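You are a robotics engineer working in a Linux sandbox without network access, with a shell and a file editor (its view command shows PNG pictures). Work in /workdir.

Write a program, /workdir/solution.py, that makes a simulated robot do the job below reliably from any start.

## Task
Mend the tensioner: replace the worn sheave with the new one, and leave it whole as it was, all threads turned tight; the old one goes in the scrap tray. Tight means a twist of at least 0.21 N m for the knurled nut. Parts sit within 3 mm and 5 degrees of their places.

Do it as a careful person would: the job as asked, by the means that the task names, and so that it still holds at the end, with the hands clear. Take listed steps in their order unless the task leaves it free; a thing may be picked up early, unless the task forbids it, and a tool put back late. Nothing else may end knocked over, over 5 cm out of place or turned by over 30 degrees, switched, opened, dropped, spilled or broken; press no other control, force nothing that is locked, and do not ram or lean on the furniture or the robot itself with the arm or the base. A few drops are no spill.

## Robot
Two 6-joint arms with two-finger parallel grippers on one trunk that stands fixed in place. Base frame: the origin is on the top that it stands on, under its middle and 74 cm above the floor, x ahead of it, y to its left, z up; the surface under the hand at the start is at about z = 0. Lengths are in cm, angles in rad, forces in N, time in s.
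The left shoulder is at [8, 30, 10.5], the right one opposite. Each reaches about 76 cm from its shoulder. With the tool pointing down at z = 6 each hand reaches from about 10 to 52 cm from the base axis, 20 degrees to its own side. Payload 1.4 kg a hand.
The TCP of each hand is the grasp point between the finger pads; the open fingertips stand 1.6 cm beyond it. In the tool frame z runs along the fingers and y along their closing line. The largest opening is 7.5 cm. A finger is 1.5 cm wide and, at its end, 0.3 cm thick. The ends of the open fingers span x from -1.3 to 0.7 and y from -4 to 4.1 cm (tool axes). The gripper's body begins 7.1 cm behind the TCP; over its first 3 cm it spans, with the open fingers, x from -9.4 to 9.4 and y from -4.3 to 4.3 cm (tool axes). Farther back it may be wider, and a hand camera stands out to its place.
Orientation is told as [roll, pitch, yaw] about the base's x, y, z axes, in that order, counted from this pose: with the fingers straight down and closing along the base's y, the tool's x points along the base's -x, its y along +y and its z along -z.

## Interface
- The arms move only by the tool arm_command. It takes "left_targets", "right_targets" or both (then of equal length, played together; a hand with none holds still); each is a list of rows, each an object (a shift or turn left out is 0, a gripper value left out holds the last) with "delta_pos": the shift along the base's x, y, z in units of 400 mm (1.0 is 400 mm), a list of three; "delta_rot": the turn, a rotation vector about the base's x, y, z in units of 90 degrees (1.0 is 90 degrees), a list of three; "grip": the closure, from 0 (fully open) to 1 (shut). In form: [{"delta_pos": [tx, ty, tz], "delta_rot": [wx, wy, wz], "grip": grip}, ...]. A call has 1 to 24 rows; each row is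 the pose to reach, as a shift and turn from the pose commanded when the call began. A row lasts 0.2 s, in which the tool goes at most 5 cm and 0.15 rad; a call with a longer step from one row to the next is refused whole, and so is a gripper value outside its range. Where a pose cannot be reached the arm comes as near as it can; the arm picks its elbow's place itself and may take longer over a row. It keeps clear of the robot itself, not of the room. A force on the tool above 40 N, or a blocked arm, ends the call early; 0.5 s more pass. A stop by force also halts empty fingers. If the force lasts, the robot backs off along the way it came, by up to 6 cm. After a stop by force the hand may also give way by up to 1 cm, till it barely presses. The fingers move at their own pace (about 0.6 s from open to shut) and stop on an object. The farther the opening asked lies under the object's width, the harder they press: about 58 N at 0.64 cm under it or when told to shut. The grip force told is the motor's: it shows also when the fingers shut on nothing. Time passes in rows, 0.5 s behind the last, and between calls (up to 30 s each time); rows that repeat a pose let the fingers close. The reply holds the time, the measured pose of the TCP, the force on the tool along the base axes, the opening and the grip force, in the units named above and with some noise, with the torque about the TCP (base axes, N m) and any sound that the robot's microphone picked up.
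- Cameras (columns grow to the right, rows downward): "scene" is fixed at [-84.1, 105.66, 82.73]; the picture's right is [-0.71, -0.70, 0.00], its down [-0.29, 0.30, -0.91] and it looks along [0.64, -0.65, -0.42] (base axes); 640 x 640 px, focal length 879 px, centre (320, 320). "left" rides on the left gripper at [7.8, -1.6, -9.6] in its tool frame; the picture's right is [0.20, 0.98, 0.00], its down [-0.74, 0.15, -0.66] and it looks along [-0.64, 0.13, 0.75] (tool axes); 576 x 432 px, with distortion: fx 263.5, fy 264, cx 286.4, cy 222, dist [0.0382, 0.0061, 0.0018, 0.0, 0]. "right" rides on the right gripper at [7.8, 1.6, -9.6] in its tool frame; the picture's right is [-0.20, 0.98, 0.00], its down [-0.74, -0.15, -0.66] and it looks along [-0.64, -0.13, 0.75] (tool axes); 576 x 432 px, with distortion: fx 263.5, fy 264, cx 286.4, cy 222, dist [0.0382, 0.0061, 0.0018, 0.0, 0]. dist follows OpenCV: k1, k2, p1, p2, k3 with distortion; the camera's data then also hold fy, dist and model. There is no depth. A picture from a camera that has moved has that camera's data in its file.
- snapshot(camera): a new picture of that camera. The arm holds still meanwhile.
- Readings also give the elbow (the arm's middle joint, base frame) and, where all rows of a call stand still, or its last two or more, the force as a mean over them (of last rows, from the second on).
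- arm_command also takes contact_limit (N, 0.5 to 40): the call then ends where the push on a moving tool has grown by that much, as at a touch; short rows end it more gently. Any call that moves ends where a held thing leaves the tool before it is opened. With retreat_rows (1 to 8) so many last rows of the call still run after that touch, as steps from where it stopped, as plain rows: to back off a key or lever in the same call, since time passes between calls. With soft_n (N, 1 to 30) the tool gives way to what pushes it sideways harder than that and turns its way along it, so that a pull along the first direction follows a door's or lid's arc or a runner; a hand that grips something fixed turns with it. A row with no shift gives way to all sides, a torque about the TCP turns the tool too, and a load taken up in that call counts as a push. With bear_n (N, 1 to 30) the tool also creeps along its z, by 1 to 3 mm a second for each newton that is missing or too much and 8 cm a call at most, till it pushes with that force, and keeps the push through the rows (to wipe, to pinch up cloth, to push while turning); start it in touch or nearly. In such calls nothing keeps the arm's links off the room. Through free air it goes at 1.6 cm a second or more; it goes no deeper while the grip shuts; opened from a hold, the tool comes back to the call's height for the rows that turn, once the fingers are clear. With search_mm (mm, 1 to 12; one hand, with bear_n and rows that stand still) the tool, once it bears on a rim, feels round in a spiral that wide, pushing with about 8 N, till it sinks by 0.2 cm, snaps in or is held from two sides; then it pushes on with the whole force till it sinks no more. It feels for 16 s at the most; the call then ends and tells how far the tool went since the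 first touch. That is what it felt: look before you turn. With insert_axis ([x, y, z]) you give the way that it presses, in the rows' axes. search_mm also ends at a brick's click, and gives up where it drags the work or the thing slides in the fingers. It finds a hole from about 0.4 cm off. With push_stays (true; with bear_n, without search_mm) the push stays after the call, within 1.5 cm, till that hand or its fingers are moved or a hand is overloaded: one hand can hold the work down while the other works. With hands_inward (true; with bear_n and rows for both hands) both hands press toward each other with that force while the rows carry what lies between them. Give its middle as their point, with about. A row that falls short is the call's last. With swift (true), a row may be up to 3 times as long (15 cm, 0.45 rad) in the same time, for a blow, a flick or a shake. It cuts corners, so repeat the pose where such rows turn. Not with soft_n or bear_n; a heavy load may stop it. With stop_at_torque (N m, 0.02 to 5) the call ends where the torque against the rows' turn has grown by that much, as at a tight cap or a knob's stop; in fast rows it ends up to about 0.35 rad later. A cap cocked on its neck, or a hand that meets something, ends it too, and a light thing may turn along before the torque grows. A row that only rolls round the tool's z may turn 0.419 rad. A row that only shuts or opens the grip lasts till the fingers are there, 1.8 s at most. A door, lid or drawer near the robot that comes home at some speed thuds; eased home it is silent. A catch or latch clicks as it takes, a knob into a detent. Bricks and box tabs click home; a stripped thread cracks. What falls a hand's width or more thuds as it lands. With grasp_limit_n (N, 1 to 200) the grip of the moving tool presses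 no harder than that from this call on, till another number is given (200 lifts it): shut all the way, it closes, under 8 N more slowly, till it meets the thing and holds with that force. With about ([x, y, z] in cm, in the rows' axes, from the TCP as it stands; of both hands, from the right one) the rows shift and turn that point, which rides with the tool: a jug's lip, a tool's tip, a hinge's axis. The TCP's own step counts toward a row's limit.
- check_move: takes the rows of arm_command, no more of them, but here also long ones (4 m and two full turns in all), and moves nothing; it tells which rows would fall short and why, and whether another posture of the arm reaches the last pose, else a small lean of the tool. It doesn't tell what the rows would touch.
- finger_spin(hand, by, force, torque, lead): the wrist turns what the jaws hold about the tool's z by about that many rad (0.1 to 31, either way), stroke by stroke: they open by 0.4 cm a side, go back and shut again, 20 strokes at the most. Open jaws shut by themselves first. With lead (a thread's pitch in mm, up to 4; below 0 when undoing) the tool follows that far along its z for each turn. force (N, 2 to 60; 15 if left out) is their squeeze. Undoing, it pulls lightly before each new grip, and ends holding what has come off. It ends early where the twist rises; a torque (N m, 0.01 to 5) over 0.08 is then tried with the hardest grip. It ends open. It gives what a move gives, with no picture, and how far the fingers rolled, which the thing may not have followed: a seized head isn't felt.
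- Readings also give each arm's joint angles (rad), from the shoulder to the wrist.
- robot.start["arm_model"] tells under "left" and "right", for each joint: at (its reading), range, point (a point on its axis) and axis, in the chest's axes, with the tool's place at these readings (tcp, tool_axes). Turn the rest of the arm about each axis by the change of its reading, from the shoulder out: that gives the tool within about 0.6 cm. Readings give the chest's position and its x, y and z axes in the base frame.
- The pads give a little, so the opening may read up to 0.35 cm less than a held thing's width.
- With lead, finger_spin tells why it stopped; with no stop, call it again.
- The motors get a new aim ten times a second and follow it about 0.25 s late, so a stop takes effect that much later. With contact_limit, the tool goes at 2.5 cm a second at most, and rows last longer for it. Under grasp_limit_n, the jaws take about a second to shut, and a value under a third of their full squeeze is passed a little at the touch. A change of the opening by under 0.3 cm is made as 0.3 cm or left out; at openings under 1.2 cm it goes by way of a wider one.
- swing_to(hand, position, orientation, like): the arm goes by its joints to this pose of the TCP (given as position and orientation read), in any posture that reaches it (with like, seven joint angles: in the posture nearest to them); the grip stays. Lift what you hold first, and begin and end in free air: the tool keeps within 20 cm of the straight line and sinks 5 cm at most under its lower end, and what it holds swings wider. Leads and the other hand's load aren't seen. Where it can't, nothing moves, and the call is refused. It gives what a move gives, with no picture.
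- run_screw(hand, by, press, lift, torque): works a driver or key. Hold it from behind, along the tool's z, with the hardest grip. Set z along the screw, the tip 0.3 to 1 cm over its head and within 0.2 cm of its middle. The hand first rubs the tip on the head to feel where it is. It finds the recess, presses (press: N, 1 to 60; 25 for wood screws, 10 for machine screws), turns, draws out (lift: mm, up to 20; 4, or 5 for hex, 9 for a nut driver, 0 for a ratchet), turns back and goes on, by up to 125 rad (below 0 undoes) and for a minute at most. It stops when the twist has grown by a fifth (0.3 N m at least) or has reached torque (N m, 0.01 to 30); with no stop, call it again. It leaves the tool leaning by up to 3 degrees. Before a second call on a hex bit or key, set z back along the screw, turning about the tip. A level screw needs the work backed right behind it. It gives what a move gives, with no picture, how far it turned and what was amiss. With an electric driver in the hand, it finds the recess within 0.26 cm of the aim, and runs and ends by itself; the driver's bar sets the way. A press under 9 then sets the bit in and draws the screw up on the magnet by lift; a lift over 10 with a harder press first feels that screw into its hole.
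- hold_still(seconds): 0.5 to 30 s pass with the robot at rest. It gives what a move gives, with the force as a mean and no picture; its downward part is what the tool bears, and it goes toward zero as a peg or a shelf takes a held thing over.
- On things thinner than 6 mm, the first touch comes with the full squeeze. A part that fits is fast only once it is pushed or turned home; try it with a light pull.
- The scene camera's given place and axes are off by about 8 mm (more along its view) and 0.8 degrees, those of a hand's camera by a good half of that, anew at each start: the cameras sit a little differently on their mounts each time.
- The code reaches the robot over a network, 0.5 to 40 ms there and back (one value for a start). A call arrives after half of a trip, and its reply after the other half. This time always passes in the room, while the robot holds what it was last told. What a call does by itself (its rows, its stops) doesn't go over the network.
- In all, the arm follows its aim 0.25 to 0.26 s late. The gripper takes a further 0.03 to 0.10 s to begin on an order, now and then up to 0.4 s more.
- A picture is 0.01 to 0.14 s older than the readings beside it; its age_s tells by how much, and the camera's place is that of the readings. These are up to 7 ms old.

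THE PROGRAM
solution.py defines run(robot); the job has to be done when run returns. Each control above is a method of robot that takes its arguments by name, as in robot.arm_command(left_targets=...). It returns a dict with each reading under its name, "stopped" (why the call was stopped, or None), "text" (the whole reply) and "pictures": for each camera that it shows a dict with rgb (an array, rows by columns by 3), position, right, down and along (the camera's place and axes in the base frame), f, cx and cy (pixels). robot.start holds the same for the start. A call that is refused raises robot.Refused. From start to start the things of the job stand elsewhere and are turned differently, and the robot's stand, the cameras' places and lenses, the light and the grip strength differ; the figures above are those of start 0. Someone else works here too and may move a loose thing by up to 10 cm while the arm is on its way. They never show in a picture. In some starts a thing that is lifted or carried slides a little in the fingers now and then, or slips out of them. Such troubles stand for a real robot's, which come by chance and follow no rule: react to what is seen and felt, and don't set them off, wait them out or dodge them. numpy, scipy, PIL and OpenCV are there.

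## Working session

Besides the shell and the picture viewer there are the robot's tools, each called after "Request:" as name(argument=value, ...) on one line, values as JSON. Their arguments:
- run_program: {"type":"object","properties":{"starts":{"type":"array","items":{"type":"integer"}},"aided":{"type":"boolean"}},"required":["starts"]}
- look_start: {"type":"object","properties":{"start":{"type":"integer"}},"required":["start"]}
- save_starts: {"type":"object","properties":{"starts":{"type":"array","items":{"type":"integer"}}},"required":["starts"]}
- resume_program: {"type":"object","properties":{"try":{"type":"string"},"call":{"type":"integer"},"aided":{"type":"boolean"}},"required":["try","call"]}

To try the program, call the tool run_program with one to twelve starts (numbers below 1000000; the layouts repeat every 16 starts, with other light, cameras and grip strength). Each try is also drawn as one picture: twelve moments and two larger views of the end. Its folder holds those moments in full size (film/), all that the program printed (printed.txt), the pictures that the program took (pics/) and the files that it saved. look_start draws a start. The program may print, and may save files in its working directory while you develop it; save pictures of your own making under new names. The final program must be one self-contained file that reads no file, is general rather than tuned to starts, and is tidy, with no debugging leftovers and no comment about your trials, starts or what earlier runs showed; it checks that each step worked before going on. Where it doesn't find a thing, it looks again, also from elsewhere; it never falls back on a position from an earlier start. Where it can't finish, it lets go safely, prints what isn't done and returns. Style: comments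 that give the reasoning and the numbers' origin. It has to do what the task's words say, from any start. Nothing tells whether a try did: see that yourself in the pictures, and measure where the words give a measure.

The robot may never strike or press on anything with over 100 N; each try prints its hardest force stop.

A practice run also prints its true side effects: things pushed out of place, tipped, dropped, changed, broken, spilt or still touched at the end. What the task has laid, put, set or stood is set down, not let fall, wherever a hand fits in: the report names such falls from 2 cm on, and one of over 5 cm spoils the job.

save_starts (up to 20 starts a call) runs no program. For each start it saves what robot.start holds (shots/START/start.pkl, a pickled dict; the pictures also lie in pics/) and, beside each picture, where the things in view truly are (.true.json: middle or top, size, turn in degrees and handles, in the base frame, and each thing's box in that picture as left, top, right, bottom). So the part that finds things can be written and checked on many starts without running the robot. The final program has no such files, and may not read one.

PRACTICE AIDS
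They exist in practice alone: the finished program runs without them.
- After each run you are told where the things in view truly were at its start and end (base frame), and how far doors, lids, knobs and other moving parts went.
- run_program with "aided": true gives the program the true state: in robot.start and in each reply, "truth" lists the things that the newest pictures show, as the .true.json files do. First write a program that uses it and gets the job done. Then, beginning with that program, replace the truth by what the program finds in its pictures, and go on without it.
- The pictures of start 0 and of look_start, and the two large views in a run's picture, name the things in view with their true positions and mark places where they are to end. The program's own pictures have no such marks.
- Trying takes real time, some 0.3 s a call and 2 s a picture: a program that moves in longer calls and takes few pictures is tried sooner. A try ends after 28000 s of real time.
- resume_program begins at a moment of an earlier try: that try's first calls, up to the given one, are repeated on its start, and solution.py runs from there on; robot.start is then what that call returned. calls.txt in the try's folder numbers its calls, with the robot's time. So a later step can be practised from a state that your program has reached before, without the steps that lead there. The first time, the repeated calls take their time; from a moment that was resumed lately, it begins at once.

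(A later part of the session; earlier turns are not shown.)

```bash
cd /workdir && sed -n '562,670p' runs/025_start0/log.txt | cut -c1-260
```

```text
STEP left nut on the tensioner call 437 real 330 cpu 26
   [439] t=676.9 l pos [18.33 21.75 14.43] spin 59 lag [ 0.52 -0.06  0.23] [-0.3 -0.2 -0.8] F [ 1.1 -1.4  1.1] w 4.32 0.0   
   [440] t=678.7 l pos [17.97 21.85  8.37] spin 60 lag [0.16 0.05 0.38] [-0.1  0.2 -0.6] F [5.  0.5 2.7] w 4.32 0.1   
  look 145 [441] l pos [18.06 21.9   8.43] surprise [0.03 0.05 0.09] [0.  0.  0.2] sd 0.03 157/164 | left nut 47/49 [18.04 21.94 -0.  ]
   [442] t=680.9 l pos [17.99 21.87  4.13] spin 63 lag [0.32 0.09 0.28] [ 0.1  0.3 -1. ] F [ 0.5 -0.5  1.7] w 4.32 0.0   
  look 146 [443] l pos [18.01 21.91  4.01] surprise [ 0.    0.05 -0.02] [-0.3  0.1  0.1] sd 0.04 152/160 | left nut 58/60 [18.02 21.92 -0.  ]
   [444] t=682.0 l pos [17.88 21.63  4.07] spin 69 lag [ 0.44 -0.02  0.14] [ 0.   0.  -0.6] F [1.4 0.3 0.1] w 4.32 0.0   
  look 147 [445] l pos [17.9  21.65  4.06] surprise [ 0.03  0.04 -0.03] [-0.4  0.1  0.2] sd 0.04 153/160 | left nut 57/59 [18.02 21.91 -0.  ]
   [446] t=683.0 l pos [17.77 21.78  4.19] spin 73 lag [0.38 0.02 0.14] [-0.   0.1 -0.7] F [-0.2 -0.4 -0.7] w 4.32 0.0   
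  look 148 [447] l pos [17.76 21.77  4.19] surprise [-0.01  0.01 -0.03] [-0.3  0.1 -0. ] sd 0.04 142/151 | left nut 54/58 [18.01 21.9  -0.  ]
   [448] t=684.1 l pos [17.78 21.68  4.25] spin 77 lag [ 0.36 -0.02  0.19] [-0.3 -0.  -1. ] F [-0.6 -0.4  0. ] w 4.32 0.1   
  look 149 [449] l pos [17.8  21.71  4.24] surprise [ 0.    0.   -0.03] [-0.3  0.1  0. ] sd 0.04 136/142 | left nut 54/58 [18.01 21.89 -0.  ]
!!! Trying again: the hand does not get to its place.
   [450] t=686.4 l pos [18.13 21.88 13.81] spin 75 lag [0.32 0.15 0.1 ] [-0.1 -0.1 -0.7] F [-1.2  2.2 -1.6] w 4.32 0.0   
   [451] t=687.7 l pos [18.   22.11 14.32] spin 59 lag [0.21 0.32 0.13] [0.7 0.  0. ] F [-1.2  0.5 -1.2] w 4.32 0.0   
   [452] t=689.5 l pos [18.11 21.91  8.28] spin 59 lag [0.32 0.12 0.29] [ 0.3  0.2 -0.5] F [1.7 0.3 0.4] w 4.32 0.0   
  look 150 [453] l pos [18.1  21.94  8.34] surprise [0.03 0.02 0.06] [0.  0.1 0.2] sd 0.03 154/165 | left nut 46/49 [18.03 21.95 -0.  ]
   [454] t=691.5 l pos [17.8  21.87  4.18] spin 63 lag [0.27 0.18 0.25] [ 0.2  0.  -0.7] F [0.5 0.1 0.7] w 4.32 0.1   
  look 151 [455] l pos [17.8  21.9   4.11] surprise [ 0.01  0.04 -0.02] [-0.3  0.1  0.1] sd 0.04 152/159 | left nut 53/59 [18.01 21.91 -0.  ]
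   [456] t=692.6 l pos [17.79 21.8   4.  ] spin 68 lag [0.26 0.2  0.07] [ 0.1  0.2 -0.6] F [-0.8  1.6 -1.6] w 4.32 0.1   
  look 152 [457] l pos [17.82 21.81  3.98] surprise [ 0.02  0.04 -0.04] [-0.3  0.1  0.3] sd 0.04 149/156 | left nut 55/59 [18.02 21.91 -0.  ]
   [458] t=693.6 l pos [17.84 21.64  4.14] spin 73 lag [0.3  0.09 0.01] [ 0.   0.4 -0.6] F [-2.7 -1.1 -0.6] w 4.32 0.1   
  look 153 [459] l pos [17.81 21.63  4.15] surprise [-0.01  0.01 -0.04] [-0.3  0.1  0. ] sd 0.04 145/153 | left nut 56/58 [18.01 21.9  -0.  ]
   [460] t=694.9 l pos [17.89 21.68  4.25] spin 78 lag [0.37 0.04 0.09] [ 0.1  0.  -0.9] F [-0.3 -1.  -0.4] w 4.32 0.1   
  look 154 [461] l pos [17.92 21.68  4.3 ] surprise [-0.02  0.01 -0.03] [-0.3  0.1 -0. ] sd 0.04 134/140 | left nut 57/58 [18.01 21.88 -0.  ]
   [462] t=696.6 l pos [17.83 21.66  2.28] spin 83 lag [0.4  0.02 0.41] [ 0.1  0.1 -0.7] F [ 0.4 -0.3  0.3] w 4.32 0.2   
   [463] t=697.5 l pos [17.79 21.68  1.95] spin 83 lag [0.34 0.   0.37] [ 0.   0.1 -0.6] F [-0.7 -0.9  1.5] w 4.32 0.1   
  look 155 [464] l pos [17.83 21.7   1.98] surprise [ 0.    0.01 -0.02] [-0.   0.1  0.1] sd 0.03 119/124 | left nut 67/67 [18.05 21.93 -0.  ]
   [465] t=698.6 l pos [17.78 21.74  1.92] spin 79 lag [ 0.27 -0.    0.32] [ 0.4  0.2 -0.3] F [ 1.1 -0.3  0.5] w 4.32 0.0   
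  look 156 [466] l pos [17.81 21.81  1.94] surprise [ 0.02  0.05 -0.01] [-0.   0.   0.2] sd 0.03 121/127 | left nut 65/67 [18.04 21.92 -0.  ]
   [467] t=699.7 l pos [18.   21.85  1.97] spin 81 lag [0.4  0.13 0.31] [ 0.1  0.1 -0.6] F [-4.9 -0.2 -2.5] w 4.32 0.0   
   [468] t=700.6 l pos [17.93 21.67  1.96] spin 83 lag [0.46 0.06 0.27] [-0.1 -0.2 -0.7] F [ 1.4  0.1 -0.8] w 4.32 0.1   
  look 157 [469] l pos [17.97 21.7   1.96] surprise [ 0.05  0.04 -0.01] [-0.  -0.   0.2] sd 0.03 123/127 | left nut 65/67 [18.04 21.93 -0.  ]
   [470] t=701.7 l pos [17.86 21.62  1.94] spin 87 lag [ 0.44 -0.02  0.22] [-0.2 -0.  -0.9] F [ 0.2 -0.4  0.3] w 4.32 0.1   
   [471] t=702.6 l pos [17.94 21.68  1.97] spin 87 lag [ 0.49 -0.07  0.2 ] [-0.1 -0.1 -0.7] F [ 2.1 -0.3  0.5] w 4.32 0.0   
  look 158 [472] l pos [17.92 21.72  1.95] surprise [ 0.01  0.03 -0.  ] [-0.   0.   0.1] sd 0.03 107/112 | left nut 66/67 [18.05 21.92 -0.  ]
   [473] t=703.7 l pos [17.85 21.76  2.  ] spin 86 lag [0.43 0.02 0.22] [ 0.   0.  -0.8] F [-0.7 -0.3  0.4] w 2.88 58.3   
   [474] t=705.8 l pos [18.2  21.9   4.61] spin 85 lag [0.34 0.13 0.12] [-0.   0.1 -0.3] F [-1.3 -0.9 -1.6] w 2.88 57.8   
   [475] t=708.0 l pos [18.47 22.07 14.28] spin 83 lag [0.26 0.15 0.09] [ 0.  -0.  -0.5] F [-0.4 -0.8 -2. ] w 2.88 58.8   
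      truth: knurled nut [18.3, 22.3, 13.0] y-41.0 t0
  look 159 [476] l pos [18.47 22.03 14.37] surprise [ 0.   -0.05  0.07] [-0. -0. -0.] sd 0.06 82/98 | left nut 54/55 [18.65 22.29 12.31] ax [1.5 1.6] in [-0.01  0.01  2.09]
   [477] t=712.0 l pos [25.95 11.02 14.42] spin -1 lag [0.36 0.33 0.17] [ 0.5 -0.  -0.2] F [-1.6  1.9 -2.2] w 2.88 57.7   
      truth: knurled nut [25.8, 11.0, 13.1] y-136.0 t2
  look 160 [478] l pos [25.94 11.11 14.36] surprise [0.06 0.04 0.04] [ 0.  -0.   0.2] sd 0.02 338/358 | left nut 47/54 [26.22 10.87 12.3 ] ax [ 0.1 -0.5] in [-0.01  0.01  2.09]
   [479] t=713.3 l pos [25.74 10.73 13.45] spin 0 lag [0.46 0.37 0.06] [ 0.7  0.1 -0.3] F [ 0.7 -0.7 -0.3] w 2.88 58.2   
   [480] t=714.3 l pos [25.53 10.53 13.48] spin 0 lag [0.41 0.22 0.03] [ 0.8  0.2 -0.6] F [ 1.3  0.1 -0.3] w 2.88 58.3   
   [481] t=715.2 l pos [25.51 10.57 13.55] spin 0 lag [0.35 0.1  0.05] [ 0.6  0.  -0.5] F [ 2.  -0.2 -0.3] w 2.88 58.4   
   [482] t=716.1 l pos [25.49 10.59 13.55] spin 0 lag [0.27 0.01 0.07] [ 0.4 -0.2 -0.3] F [-1.4  0.6 -1.4] w 2.88 58.5   
      truth: knurled nut [25.3, 10.4, 12.3] y-137.0 t2
  look 161 [483] l pos [25.42 10.56 13.53] surprise [ 0.01 -0.02  0.01] [ 0.1  0.1 -0. ] sd 0.02 325/349 | left nut 47/58 [25.68 10.32 11.5 ] ax [-0.4  0.4] in [0.02 0.01 2.06]
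   [484] t=717.2 l pos [25.59 10.7  13.54] spin 0 lag [0.21 0.08 0.1 ] [ 0.3 -0.2 -0.4] F [-1.1  1.2 -2.1] w 2.88 58.4   
      truth: knurled nut [25.3, 10.5, 12.3] y-136.0 t2
  look 162 [485] l pos [25.49 10.65 13.53] surprise [-0.04 -0.07  0.01] [ 0.1  0.1 -0.1] sd 0.02 333/351 | left nut 48/59 [25.73 10.43 11.51] ax [-0.2  0.2] in [0.03 0.01 2.05]
   [486] t=718.3 l pos [25.73 10.61 13.55] spin 0 lag [0.26 0.04 0.15] [ 0.1 -0.6 -0.3] F [ 0.6 -1.1 -0.5] w 2.88 58.1   
   [487] t=719.3 l pos [25.75 10.66 13.45] spin 0 lag [0.37 0.05 0.11] [ 0.1 -0.4 -0.1] F [-0.7 -0.7 -0.9] w 2.88 58.5   
   [488] t=720.2 l pos [25.71 10.63 13.46] spin 0 lag [0.44 0.03 0.08] [ 0.  -0.2 -0.3] F [-0.1 -0.6  0.4] w 2.88 57.7   
   [489] t=721.1 l pos [25.65 10.72 13.46] spin 0 lag [0.46 0.11 0.05] [ 0.   0.1 -0.5] F [ 0.5 -0.5 -1.6] w 2.88 57.8   
      truth: knurled nut [25.5, 10.6, 12.2] y-137.0 t1
  look 163 [490] l pos [25.65 10.74 13.46] surprise [ 0.01 -0.02  0.02] [ 0.1  0.  -0. ] sd 0.02 325/349 | left nut 49/60 [25.88 10.51 11.41] ax [0.2 0.1] in [0.02 0.01 2.07]
   [491] t=722.2 l pos [25.56 10.67 13.49] spin 0 lag [0.34 0.1  0.01] [ 0.2  0.  -0.5] F [ 1.4  1.2 -0.4] w 2.88 57.7   
   [492] t=723.2 l pos [25.62 10.72 13.51] spin 0 lag [0.34 0.17 0.01] [ 0.3 -0.1 -0.4] F [ 1.5 -2.2  2. ] w 2.88 58.1   
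   [493] t=724.1 l pos [25.54 10.65 13.51] spin 0 lag [0.26 0.17 0.  ] [ 0.3 -0.2 -0.4] F [ 0.3  1.1 -1.5] w 2.88 57.8   
   [494] t=725.1 l pos [25.68 10.57 13.65] spin 0 lag [0.31 0.09 0.14] [ 0.2 -0.1 -0.3] F [-1.6  1.6 -2.4] w 2.88 58.3   
      truth: knurled nut [25.4, 10.4, 12.4] y-136.0 t1
  look 164 [495] l pos [25.57 10.55 13.62] surprise [-0.04 -0.07  0.02] [ 0.1  0.  -0.1] sd 0.02 324/349 | left nut 48/59 [25.81 10.32 11.58] ax [ 0.5 -0.1] in [0.01 0.01 2.07]
   [496] t=727.4 l pos [25.71 10.55 12.22] spin 0 lag [0.39 0.13 0.51] [ 0.3 -0.3 -0.4] F [ 1.7 -2.1  3.6] w 2.88 58.0   
      truth: knurled nut [25.5, 10.5, 11.0] y-137.0 t0
  look 165 [497] l pos [25.67 10.61 12.19] surprise [-0.   -0.03  0.  ] [ 0.1  0.  -0.1] sd 0.02 324/350 | left nut 50/54 [25.9  10.41 10.15] ax [ 0.6 -0.6] in [0.04 0.01 2.06]
   [498] t=730.2 l pos [28.12 10.31 12.4 ] spin 61 lag [2.49 0.03 0.25] [  0.4  -5.  -16.3] F [-0.1  0.4 -0.1] w 0.0 44.5  stopped in row 9 (left hand): the held thing left the tool; the commanded pose is now the measured one ['stopped in row 9 (left hand): th
!!! Trying again: the left arm stopped: stopped in row 9 (left hand): the held thing left the tool; the commanded pose is now the measured one.
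   [499] t=731.2 l pos [27.75 10.57 13.66] spin 61 lag [-0.36  0.26 -0.03] [ 0.6  0.9 -0.1] F [-1.6  0.8 -1.5] w 0.0 44.4   
   [500] t=734.3 l pos [25.15 10.59 14.16] spin 1 lag [-0.52  0.   -0.  ] [ 1.4  0.3 -0.3] F [-1.3  0.6 -0.5] w 4.44 0.1   
  look 166 [501] l pos [25.16 10.64 14.15] surprise [0.07 0.01 0.02] [ 0.  -0.   0.2] sd 0.02 348/375 | left nut 53/58 [25.86 10.42 10.19]
   [502] t=735.4 l pos [25.58 10.69 14.28] spin 0 lag [-0.69  0.1  -0.13] [ 1.9  0.6 -0.5] F [ 0.2 -0.6  1. ] w 4.44 0.0   
  look 167 [503] l pos [25.43 10.64 14.24] surprise [-0.03 -0.04  0.01] [ 0.1 -0.  -0.1] sd 0.02 343/369 | left nut 55/57 [25.86 10.43 10.19]
   [504] t=736.5 l pos [25.73 10.71 14.31] spin 0 lag [-0.71  0.2  -0.22] [ 2.1  0.8 -0.6] F [-0.4  0.1 -0.7] w 4.44 0.1   
  look 168 [505] l pos [25.66 10.72 14.29] surprise [-0.05 -0.05  0.01] [ 0.  -0.  -0.1] sd 0.02 346/374 | left nut 52/57 [25.87 10.43 10.18]
   [506] t=738.2 l pos [25.94 10.49 12.4 ] spin 0 lag [-0.51  0.11 -0.01] [ 1.8  0.7 -0.6] F [ 0.6 -0.7  0.9] w 4.44 0.0   
   [507] t=739.1 l pos [25.71 10.65 12.13] spin 0 lag [-0.5   0.15 -0.06] [ 1.6  0.6 -0.6] F [1.6 0.  0.9] w 4.44 0.2   
  look 169 [508] l pos [25.73 10.74 12.11] surprise [ 0.05  0.03 -0.01] [ 0.1 -0.   0.1] sd 0.02 375/405 | left nut 63/67 [25.86 10.43 10.2 ]
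!!! Trying again: a move was refused: row 1 steps farther than a row can; nothing moved.
   [510] t=740.5 l pos [25.19 10.84 13.57] spin 0 lag [-0.52  0.11 -0.11] [ 1.   0.4 -0.7] F [-0.9  0.8 -1. ] w 4.44 0.0   
   [511] t=741.4 l pos [25.13 10.75 14.09] spin 0 lag [-0.55  0.16 -0.09] [ 0.9  0.3 -0.5] F [-1.2  2.7 -1.5] w 4.44 0.1   
  look 170 [512] l pos [25.08 10.73 14.1 ] surprise [0.07 0.03 0.02] [0.  0.  0.1] sd 0.02 354/375 | left nut 53/57 [25.86 10.42 10.2 ]
   [513] t=742.5 l pos [25.56 10.55 14.37] spin 0 lag [-0.75  0.08 -0.12] [ 1.3  0.6 -0.7] F [-3.1  3.2 -3.7] w 4.44 0.1   
  look 171 [514] l pos [25.45 10.5  14.33] surprise [0.02 0.   0.02] [ 0. -0.  0.] sd 0.02 343/367 | left nut 54/57 [25.86 10.42 10.2 ]
   [515] t=743.6 l pos [25.74 10.65 14.4 ] spin 0 lag [-0.76  0.11 -0.14] [ 1.6  0.6 -0.6] F [-1.2  0.   0.5] w 4.44 0.0   
  look 172 [516] l pos [25.61 10.6  14.36] surprise [-0.04 -0.06 -0.  ] [-0.  -0.  -0.1] sd 0.02 343/369 | left nut 52/57 [25.86 10.43 10.18]
   [517] t=745.3 l pos [25.92 10.56 12.45] spin 0 lag [-0.59  0.07  0.11] [ 1.4  0.5 -0.4] F [ 0.3 -1.6  1.6] w 4.44 0.0   
   [518] t=746.2 l pos [25.67 10.75 12.04] spin 0 lag [-0.61  0.22 -0.02] [ 1.5  0.7 -0.3] F [-3.6  4.2 -1.8] w 4.44 0.1   
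   [519] t=747.2 l pos [25.66 10.64 12.11] spin 0 lag [-0.63  0.25 -0.08] [ 1.5  0.8 -0.3] F [-0.5  0.5 -0.3] w 4.44 0.1   
  look 173 [520] l pos [25.71 10.72 12.1 ] surprise [ 0.03  0.02 -0.03] [ 0.1 -0.   0.1] sd 0.02 376/403 | left nut 64/67 [25.86 10.42 10.2 ]
   [521] t=749.1 l pos [25.59 10.74 12.3 ] spin -40 lag [-0.24  0.07 -0.08] [ 1.2 -0.6 -0.1] F [ 2.  -1.8  0.7] w 4.44 0.1   
  look 174 [522] l pos [25.5  10.76 12.33] surprise [ 0.02  0.   -0.01] [ 0.1 -0.1  0.4] sd 0.02 368/410
   [523] t=751.1 l pos [25.45 10.63 12.32] spin -80 lag [-0.53  0.02 -0.07] [ 0.8 -1.2 -0.4] F [ 5.3 -2.4  1.9] w 4.44 0.1   
   [524] t=752.9 l pos [25.81 10.2  12.31] spin -80 lag [-0.17 -0.41 -0.11] [-0.2 -2.2 -0.4] F [0.9 0.2 0. ] w 2.69 58.0   
   [525] t=757.5 l pos [25.85 10.47 12.36] spin 79 lag [ 0.18  0.18 -0.03] [ 0.5 -0.4 -0.7] F [ 2.2 -1.4  1.6] w 2.69 57.7   
   [526] t=758.8 l pos [25.3  10.63 12.87] spin 80 lag [-0.37  0.34 -0.21] [ 0.7  0.9 -0.6] F [-0.4  1.4 -0.4] w 2.69 58.1   
      truth: knurled nut [24.9, 10.7, 11.5] y15.0 t1
  look 175 [527] l pos [25.46 10.75 12.9 ] surprise [0.14 0.08 0.01] [ 0.1 -0.2  0.3] sd 0.03 240/306 | left nut 6/58 [25.86 10.43 10.34]
       nut z 10.201283473782052
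   [528] t=759.9 l pos [25.3  10.58 12.6 ] spin 80 lag [-0.36  0.29  0.22] [ 0.5  0.6 -0.6] F [ 1.9 -1.5  1.8] w 2.69 57.8   
   [529] t=760.8 l pos [25.24 10.53 12.5 ] spin 80 lag [-0.42  0.24  0.12] [ 0.4  0.8 -0.6] F [0.8 0.5 0.7] w 4.49 0.1   
   [530] t=765.6 l pos [25.65 10.58 12.34] spin -80 lag [-0.33 -0.04 -0.05] [ 0.8 -1.6 -0. ] F [ 1.3 -1.2  0.8] w 4.49 0.1   
   [531] t=766.7 l pos [25.6  10.56 12.37] spin -80 lag [-0.38 -0.06 -0.02] [ 0.7 -1.5 -0.4] F [ 0.2 -0.2 -0.5] w 0.0 39.6   
   [532] t=767.9 l pos [25.48 10.62 12.3 ] spin -80 lag [-0.5   0.   -0.09] [ 0.7 -1.3 -0.4] F [ 0.9 -0.2  0.1] w 4.49 0.1   
!!! Trying again: the fingers missed the left nut.
   [533] t=768.8 l pos [25.03 10.64 13.45] spin -80 lag [-0.42  0.04 -0.25] [ 0.7 -1.  -0.4] F [ 0.5  0.1 -1.2] w 4.49 0.1   
   [534] t=772.4 l pos [25.   10.67 14.12] spin 0 lag [-0.68  0.08 -0.05] [ 1.   0.6 -0.6] F [-1.5  0.7 -0.3] w 4.49 0.0   
```

```bash
cd /workdir && sed -n '184,318p' runs/025_start0/log.txt | cut -c1-200 | awk 'NR<45 || NR>98'; grep -n -E '^ *(497|498|499)' runs/025_start0/calls.txt | cut -c1-600
```

```text
STEP left nut on the bench call 134 real 119 cpu 12
   [136] t=249.2 r pos [ 13.99 -12.23  13.56] spin 0 lag [ 0.07  0.01 -0.14] [ 0.1 -0.2  0. ] F [-1.1 -1.  -1.3] w 4.49 0.0   
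   [137] t=253.1 r pos [ 25.77 -39.15  14.93] spin 0 lag [-0.19  0.14 -0.05] [0.2 0.1 0.4] F [-0.6  2.4 -0.2] w 4.49 0.2   
   [138] t=256.5 l pos [25.55 10.87 14.09] spin 0 lag [-0.14  0.26 -0.1 ] [0.4 0.1 0.3] F [-0.2  1.  -0.4] w 4.39 0.0   
  look 53 [139] l pos [25.6  10.99 13.99] surprise [ 0.08  0.11 -0.05] [-0.1 -0.2  0.1] sd 0.02 373/397 | left nut 48/57 [25.87 10.43  9.42]
   [140] t=257.6 l pos [25.79 10.51 13.79] spin 0 lag [-0.09  0.19  0.06] [ 0.3 -0.1  0.2] F [-1.3  1.3  0. ] w 4.39 0.0   
  look 54 [141] l pos [25.73 10.51 13.77] surprise [ 0.02  0.07 -0.03] [ 0.  -0.1  0. ] sd 0.02 376/403 | left nut 46/56 [25.87 10.43  9.42]
   [142] t=259.3 l pos [25.87 10.59 11.45] spin 0 lag [0.03 0.14 0.08] [ 0.2 -0.3  0.3] F [ 0.3 -0.4  0. ] w 4.39 0.0   
   [143] t=260.2 l pos [25.77 10.5  11.4 ] spin 0 lag [0.11 0.04 0.07] [ 0.1 -0.3 -0. ] F [ 0.6 -0.3  0.5] w 4.39 0.1   
   [144] t=261.2 l pos [25.64 10.63 11.27] spin 0 lag [ 0.06  0.06 -0.07] [ 0.  -0.1 -0.3] F [ 1.2 -0.6 -0.2] w 4.39 0.1   
  look 55 [145] l pos [25.55 10.59 11.24] surprise [-0.04  0.01 -0.05] [ 0.  0. -0.] sd 0.02 418/430 | left nut 63/67 [25.87 10.43  9.43]
   [146] t=262.9 l pos [26.03 10.76 11.58] spin -40 lag [ 0.19  0.08 -0.05] [ 0.  -0.1  0.5] F [ 3.2 -4.2  1. ] w 4.39 0.1   
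  look 56 [147] l pos [25.93 10.71 11.57] surprise [-0.06 -0.08 -0.03] [ 0.2 -0.3  0.2] sd 0.01 407/438
   [148] t=264.8 l pos [26.18 10.56 11.59] spin -80 lag [ 0.17 -0.07 -0.04] [-0.1 -0.2  0.3] F [ 2.6 -3.3  1.3] w 4.39 0.1   
   [149] t=265.8 l pos [26.13 10.6  11.46] spin -80 lag [ 0.13 -0.03  0.  ] [ 0.1 -0.2  0.3] F [ 0.5 -0.9  0.6] w 4.39 0.0   
   [150] t=266.7 l pos [26.07 10.61 11.44] spin -80 lag [ 0.07 -0.02 -0.02] [ 0.2 -0.   0.1] F [ 2.  -0.7  0.1] w 2.83 58.5   
   [151] t=271.5 l pos [25.61 10.31 11.5 ] spin 80 lag [-0.05  0.03  0.04] [ 0.1 -0.1 -0.9] F [ 4.1 -1.6  2.6] w 2.81 57.7   
      truth: knurled nut [25.5, 10.5, 10.3] y66.0 t0
  look 57 [152] l pos [25.55 10.22 11.55] surprise [-0.12 -0.14  0.02] [ 0.1 -0.1  0.1] sd 0.02 298/309 | left nut 43/51 [25.86 10.44  9.48]
       nut z 9.481323948183496
   [153] t=272.6 l pos [25.58 10.22 11.52] spin 80 lag [0.01 0.04 0.  ] [ 0.1 -0.  -0.4] F [ 0.3 -0.3  1.3] w 4.39 0.1   
   [154] t=277.3 l pos [26.23 10.64 11.51] spin -81 lag [0.23 0.01 0.  ] [-0.1 -0.2  0.3] F [ 5.8 -6.3  2.8] w 4.39 0.0   
   [155] t=278.3 l pos [26.15 10.59 11.5 ] spin -81 lag [ 0.15 -0.04 -0.01] [-0.1 -0.2  0.1] F [ 1.1 -0.4  0.2] w 2.83 57.8   
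   [156] t=283.1 l pos [25.55 10.2  11.54] spin 80 lag [-0.11 -0.09  0.03] [ 0.1  0.1 -0.9] F [ 4.  -4.7  2.3] w 2.83 57.9   
  look 58 [157] l pos [25.52 10.19 11.52] surprise [-0.05 -0.07  0.  ] [ 0.1 -0.   0. ] sd 0.02 297/311 | left nut 42/52 [25.86 10.44  9.54]
       nut z 9.540307303613359
   [158] t=284.1 l pos [25.52 10.16 11.52] spin 80 lag [-0.11 -0.09  0.02] [ 0.1  0.2 -0.5] F [ 0.5 -1.  -0.2] w 4.42 0.0   
   [159] t=288.9 l pos [26.24 10.5  11.56] spin -80 lag [ 0.24 -0.13 -0.01] [-0.  -0.4  0.2] F [ 2.  -1.9  0.5] w 4.42 0.0   
   [160] t=290.4 l pos [26.17 10.54 11.56] spin -81 lag [ 0.17 -0.09 -0.  ] [-0.  -0.1 -0.1] F [ 2.2 -1.7  1.5] w 2.86 58.2   
   [161] t=295.1 l pos [25.52 10.21 11.63] spin 80 lag [-0.15 -0.08  0.06] [ 0.1  0.4 -0.8] F [ 0.9 -0.8  1.3] w 2.86 58.5   
      truth: knurled nut [25.5, 10.5, 10.4] y25.0 t0
  look 59 [162] l pos [25.55 10.21 11.63] surprise [-0.04 -0.06  0.02] [ 0.  -0.   0.1] sd 0.02 298/320 | left nut 43/60 [25.86 10.44  9.59]
       nut z 9.586836998795512
   [163] t=296.2 l pos [25.54 10.17 11.53] spin 80 lag [-0.12 -0.1  -0.05] [ 0.   0.3 -0.6] F [ 0.8 -0.8  0.6] w 4.44 0.1   
   [164] t=300.9 l pos [26.24 10.7  11.55] spin -80 lag [ 0.24  0.07 -0.07] [-0.  -0.1  0.6] F [-2.3  2.7 -1.7] w 4.44 0.1   
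   [165] t=301.9 l pos [26.22 10.63 11.56] spin -81 lag [ 0.22 -0.   -0.06] [-0.  -0.3  0.1] F [ 2.8 -1.1  0.3] w 2.78 58.0   
   [166] t=306.6 l pos [25.43 10.15 11.65] spin 80 lag [-0.23 -0.14  0.04] [-0.2  0.5 -0.9] F [ 1.  -0.1 -0.1] w 2.69 58.6   
  look 60 [167] l pos [25.44 10.13 11.64] surprise [-0.01 -0.06  0.02] [ 0.  -0.  -0.1] sd 0.02 289/305 | left nut 33/44 [25.86 10.44  9.64]
       nut z 9.641085498263633
   [168] t=308.6 l pos [25.34 10.05 11.65] spin 80 lag [-0.33 -0.22  0.04] [-0.3  0.6 -1. ] F [-0.2  0.2  0.2] w 4.49 0.0   
   [169] t=313.4 l pos [26.13 10.5  11.65] spin -80 lag [ 0.14 -0.13 -0.02] [-0.1 -0.2  0.2] F [ 1.1 -1.1 -0.4] w 4.49 0.0   
   [170] t=314.3 l pos [26.14 10.48 11.68] spin -80 lag [ 0.15 -0.15  0.01] [-0.2 -0.3  0. ] F [ 1.9 -1.   0.7] w 2.88 58.3   
   [171] t=319.3 l pos [25.52 10.16 11.73] spin 80 lag [-0.14 -0.14  0.05] [-0.1  0.3 -0.7] F [-2.7  4.  -0.3] w 2.88 58.0   
      truth: knurled nut [25.5, 10.5, 10.5] y-10.0 t0
   [214] t=415.7 l pos [26.22 10.55 12.14] spin -80 lag [ 0.23 -0.08  0.02] [-0.1 -0.2  0.2] F [0.1 1.3 0.4] w 2.88 57.8   
   [215] t=420.5 l pos [25.55 10.15 12.21] spin 80 lag [-0.11 -0.14  0.09] [-0.   0.2 -1. ] F [-3.6  0.7  0.1] w 2.88 58.1   
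   [216] t=421.8 l pos [25.53 10.18 12.23] spin 80 lag [-0.14 -0.11 -0.57] [ 0.2  0.4 -0.8] F [-3.5  1.6 -5.8] w 2.88 58.2   
  look 69 [217] l pos [25.54 10.19 12.23] surprise [ 0.01 -0.07  0.01] [-0.1 -0.1  0.1] sd 0.02 286/306 | left nut 39/52 [25.86 10.44 10.14]
       nut z 10.139490473589998
   [218] t=422.9 l pos [25.55 10.14 12.22] spin 80 lag [-0.11 -0.15  0.06] [-0.   0.2 -0.7] F [ 1.1 -3.1  1.6] w 2.88 58.4   
   [219] t=423.9 l pos [25.64 10.21 12.24] spin 80 lag [-0.03 -0.08  0.08] [-0.   0.2 -0.5] F [ 1.7 -2.1  1.3] w 4.49 0.1   
   [220] t=428.6 l pos [26.21 10.61 12.17] spin -80 lag [ 0.21 -0.01  0.  ] [ 0.1 -0.2  0.3] F [ 4.8 -4.7  3.7] w 4.49 0.1   
   [221] t=429.6 l pos [26.2  10.49 12.2 ] spin -81 lag [ 0.2  -0.13  0.03] [-0.2 -0.5 -0.1] F [ 1.7 -1.1  1.5] w 2.71 57.8   
   [222] t=434.4 l pos [25.63 10.16 12.28] spin 80 lag [-0.03 -0.13  0.11] [ 0.   0.2 -0.5] F [ 0.6 -0.8 -0.4] w 2.69 58.2   
   [223] t=435.7 l pos [25.54 10.23 12.63] spin 80 lag [-0.12 -0.06 -0.23] [ 0.1  0.3 -0.4] F [-0.3 -0.2 -2.1] w 2.69 57.5   
      truth: knurled nut [25.5, 10.6, 11.3] y-31.0 t1
  look 70 [224] l pos [25.53 10.26 12.64] surprise [-0.02 -0.07  0.  ] [0.1 0.  0.2] sd 0.02 274/297 | left nut 33/48 [25.85 10.45 10.54]
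       nut z 10.543886369736606
   [225] t=437.8 l pos [25.55 10.69 12.61] spin 27 lag [-0.08  0.19  0.04] [0.6 0.3 0.3] F [ 3.8 -2.5  0.6] w 2.69 57.8   
   [226] t=439.9 l pos [25.57 10.72 14.97] spin 27 lag [ 0.02  0.03 -0.13] [ 0.1  0.1 -0.2] F [-2.   1.6 -2.6] w 2.69 57.8   
      truth: knurled nut [25.6, 10.8, 13.7] y-84.0 t1
  look 71 [227] l pos [25.61 10.79 14.95] surprise [ 0.06  0.01 -0.01] [-0.1  0.  -0.1] sd 0.02 362/393 | left nut 32/40 [25.9  10.71 12.93] ax [ 2.7 -1.1] in [-0.03  0.    2.04]
   [228] t=442.5 l pos [17.87 21.62 14.17] spin 61 lag [ 0.22 -0.2  -0.04] [-0.2 -0.  -0.5] F [-1.9 -1.  -3.4] w 2.69 57.5   
   [229] t=444.2 l pos [17.48 21.85  8.07] spin 62 lag [-0.16  0.04  0.07] [ 0.2  0.5 -0.1] F [-1.7  1.1 -1.3] w 2.69 58.0   
      truth: knurled nut [17.5, 22.1, 6.8] y-40.0 t2
  look 72 [230] l pos [17.49 21.89  7.99] surprise [ 0.05  0.03 -0.08] [-0.4  0.2  0.1] sd 0.05 152/160 | left nut 40/43 [17.82 22.08  5.98] ax [0.8 0.2] in [-0.03  0.01  2.04]
   [231] t=445.7 l pos [17.72 21.72  6.03] spin 61 lag [-0.08 -0.03  0.09] [-0.3  0.3 -0.1] F [0.4 0.4 0.8] w 2.69 58.1   
      truth: knurled nut [17.7, 22.0, 4.8] y-40.0 t3
  look 73 [232] l pos [17.74 21.79  6.06] surprise [0.06 0.06 0.01] [-0.3  0.2  0.2] sd 0.05 151/157 | left nut 43/44 [18.1  21.97  4.05] ax [-0.   0.5] in [-0.03  0.01  2.05]
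   [233] t=447.6 l pos [17.7  21.8   3.06] spin 61 lag [-0.01  0.01  0.1 ] [-0.2  0.1 -0.1] F [0.  0.9 0.9] w 2.69 57.8   
      truth: knurled nut [17.7, 22.1, 1.8] y-40.0 t3
  look 74 [234] l pos [17.69 21.85  3.01] surprise [ 0.04  0.07 -0.03] [-0.4  0.   0.2] sd 0.04 145/153 | left nut 43/44 [18.06 22.03  1.01] ax [-0.4  0.1] in [-0.02  0.01  2.05]
   [235] t=449.5 l pos [17.71 21.77  1.95] spin 61 lag [ 0.   -0.05  0.39] [-0.3  0.  -0.1] F [0.5 0.6 4.5] w 2.69 57.8   
      truth: knurled nut [17.7, 22.0, 0.7] y-40.0 t3
  look 75 [236] l pos [17.68 21.76  1.97] surprise [0.02 0.03 0.  ] [-0.3  0.   0.1] sd 0.04 138/149 | left nut 42/44 [18.04 21.93 -0.01] ax [-0.5  0.1] in [-0.01  0.    2.02]
   [237] t=450.3 l pos [17.67 21.72  2.  ] spin 62 lag [-0.01 -0.03  0.02] [-0.1  0.1 -0. ] F [-0.3 -0.9 -0.6] w 2.69 58.0   
   [238] t=451.3 l pos [17.68 21.74  1.99] spin 61 lag [ 0.   -0.01  0.01] [-0.1 -0.  -0. ] F [ 0.  -0.1  0.3] w 4.39 0.1   
   [239] t=453.4 l pos [17.68 21.77  6.43] spin 61 lag [-0.    0.03 -0.05] [0.1 0.  0. ] F [-0.3  0.1 -0.2] w 4.39 0.1   
      truth: knurled nut [17.7, 22.0, 0.7] y-40.0 t0
  look 76 [240] l pos [17.68 21.75  6.43] surprise [ 0.01  0.02 -0.  ] [-0.2  0.2  0.1] sd 0.05 149/158 | left nut 49/53 [18.03 21.91 -0.  ]
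STEP tie bar on the bench call 239 real 212 cpu 16
497:497 730.2 s arm_command
498:498 731.2 s arm_command
499:499 734.3 s arm_command
```

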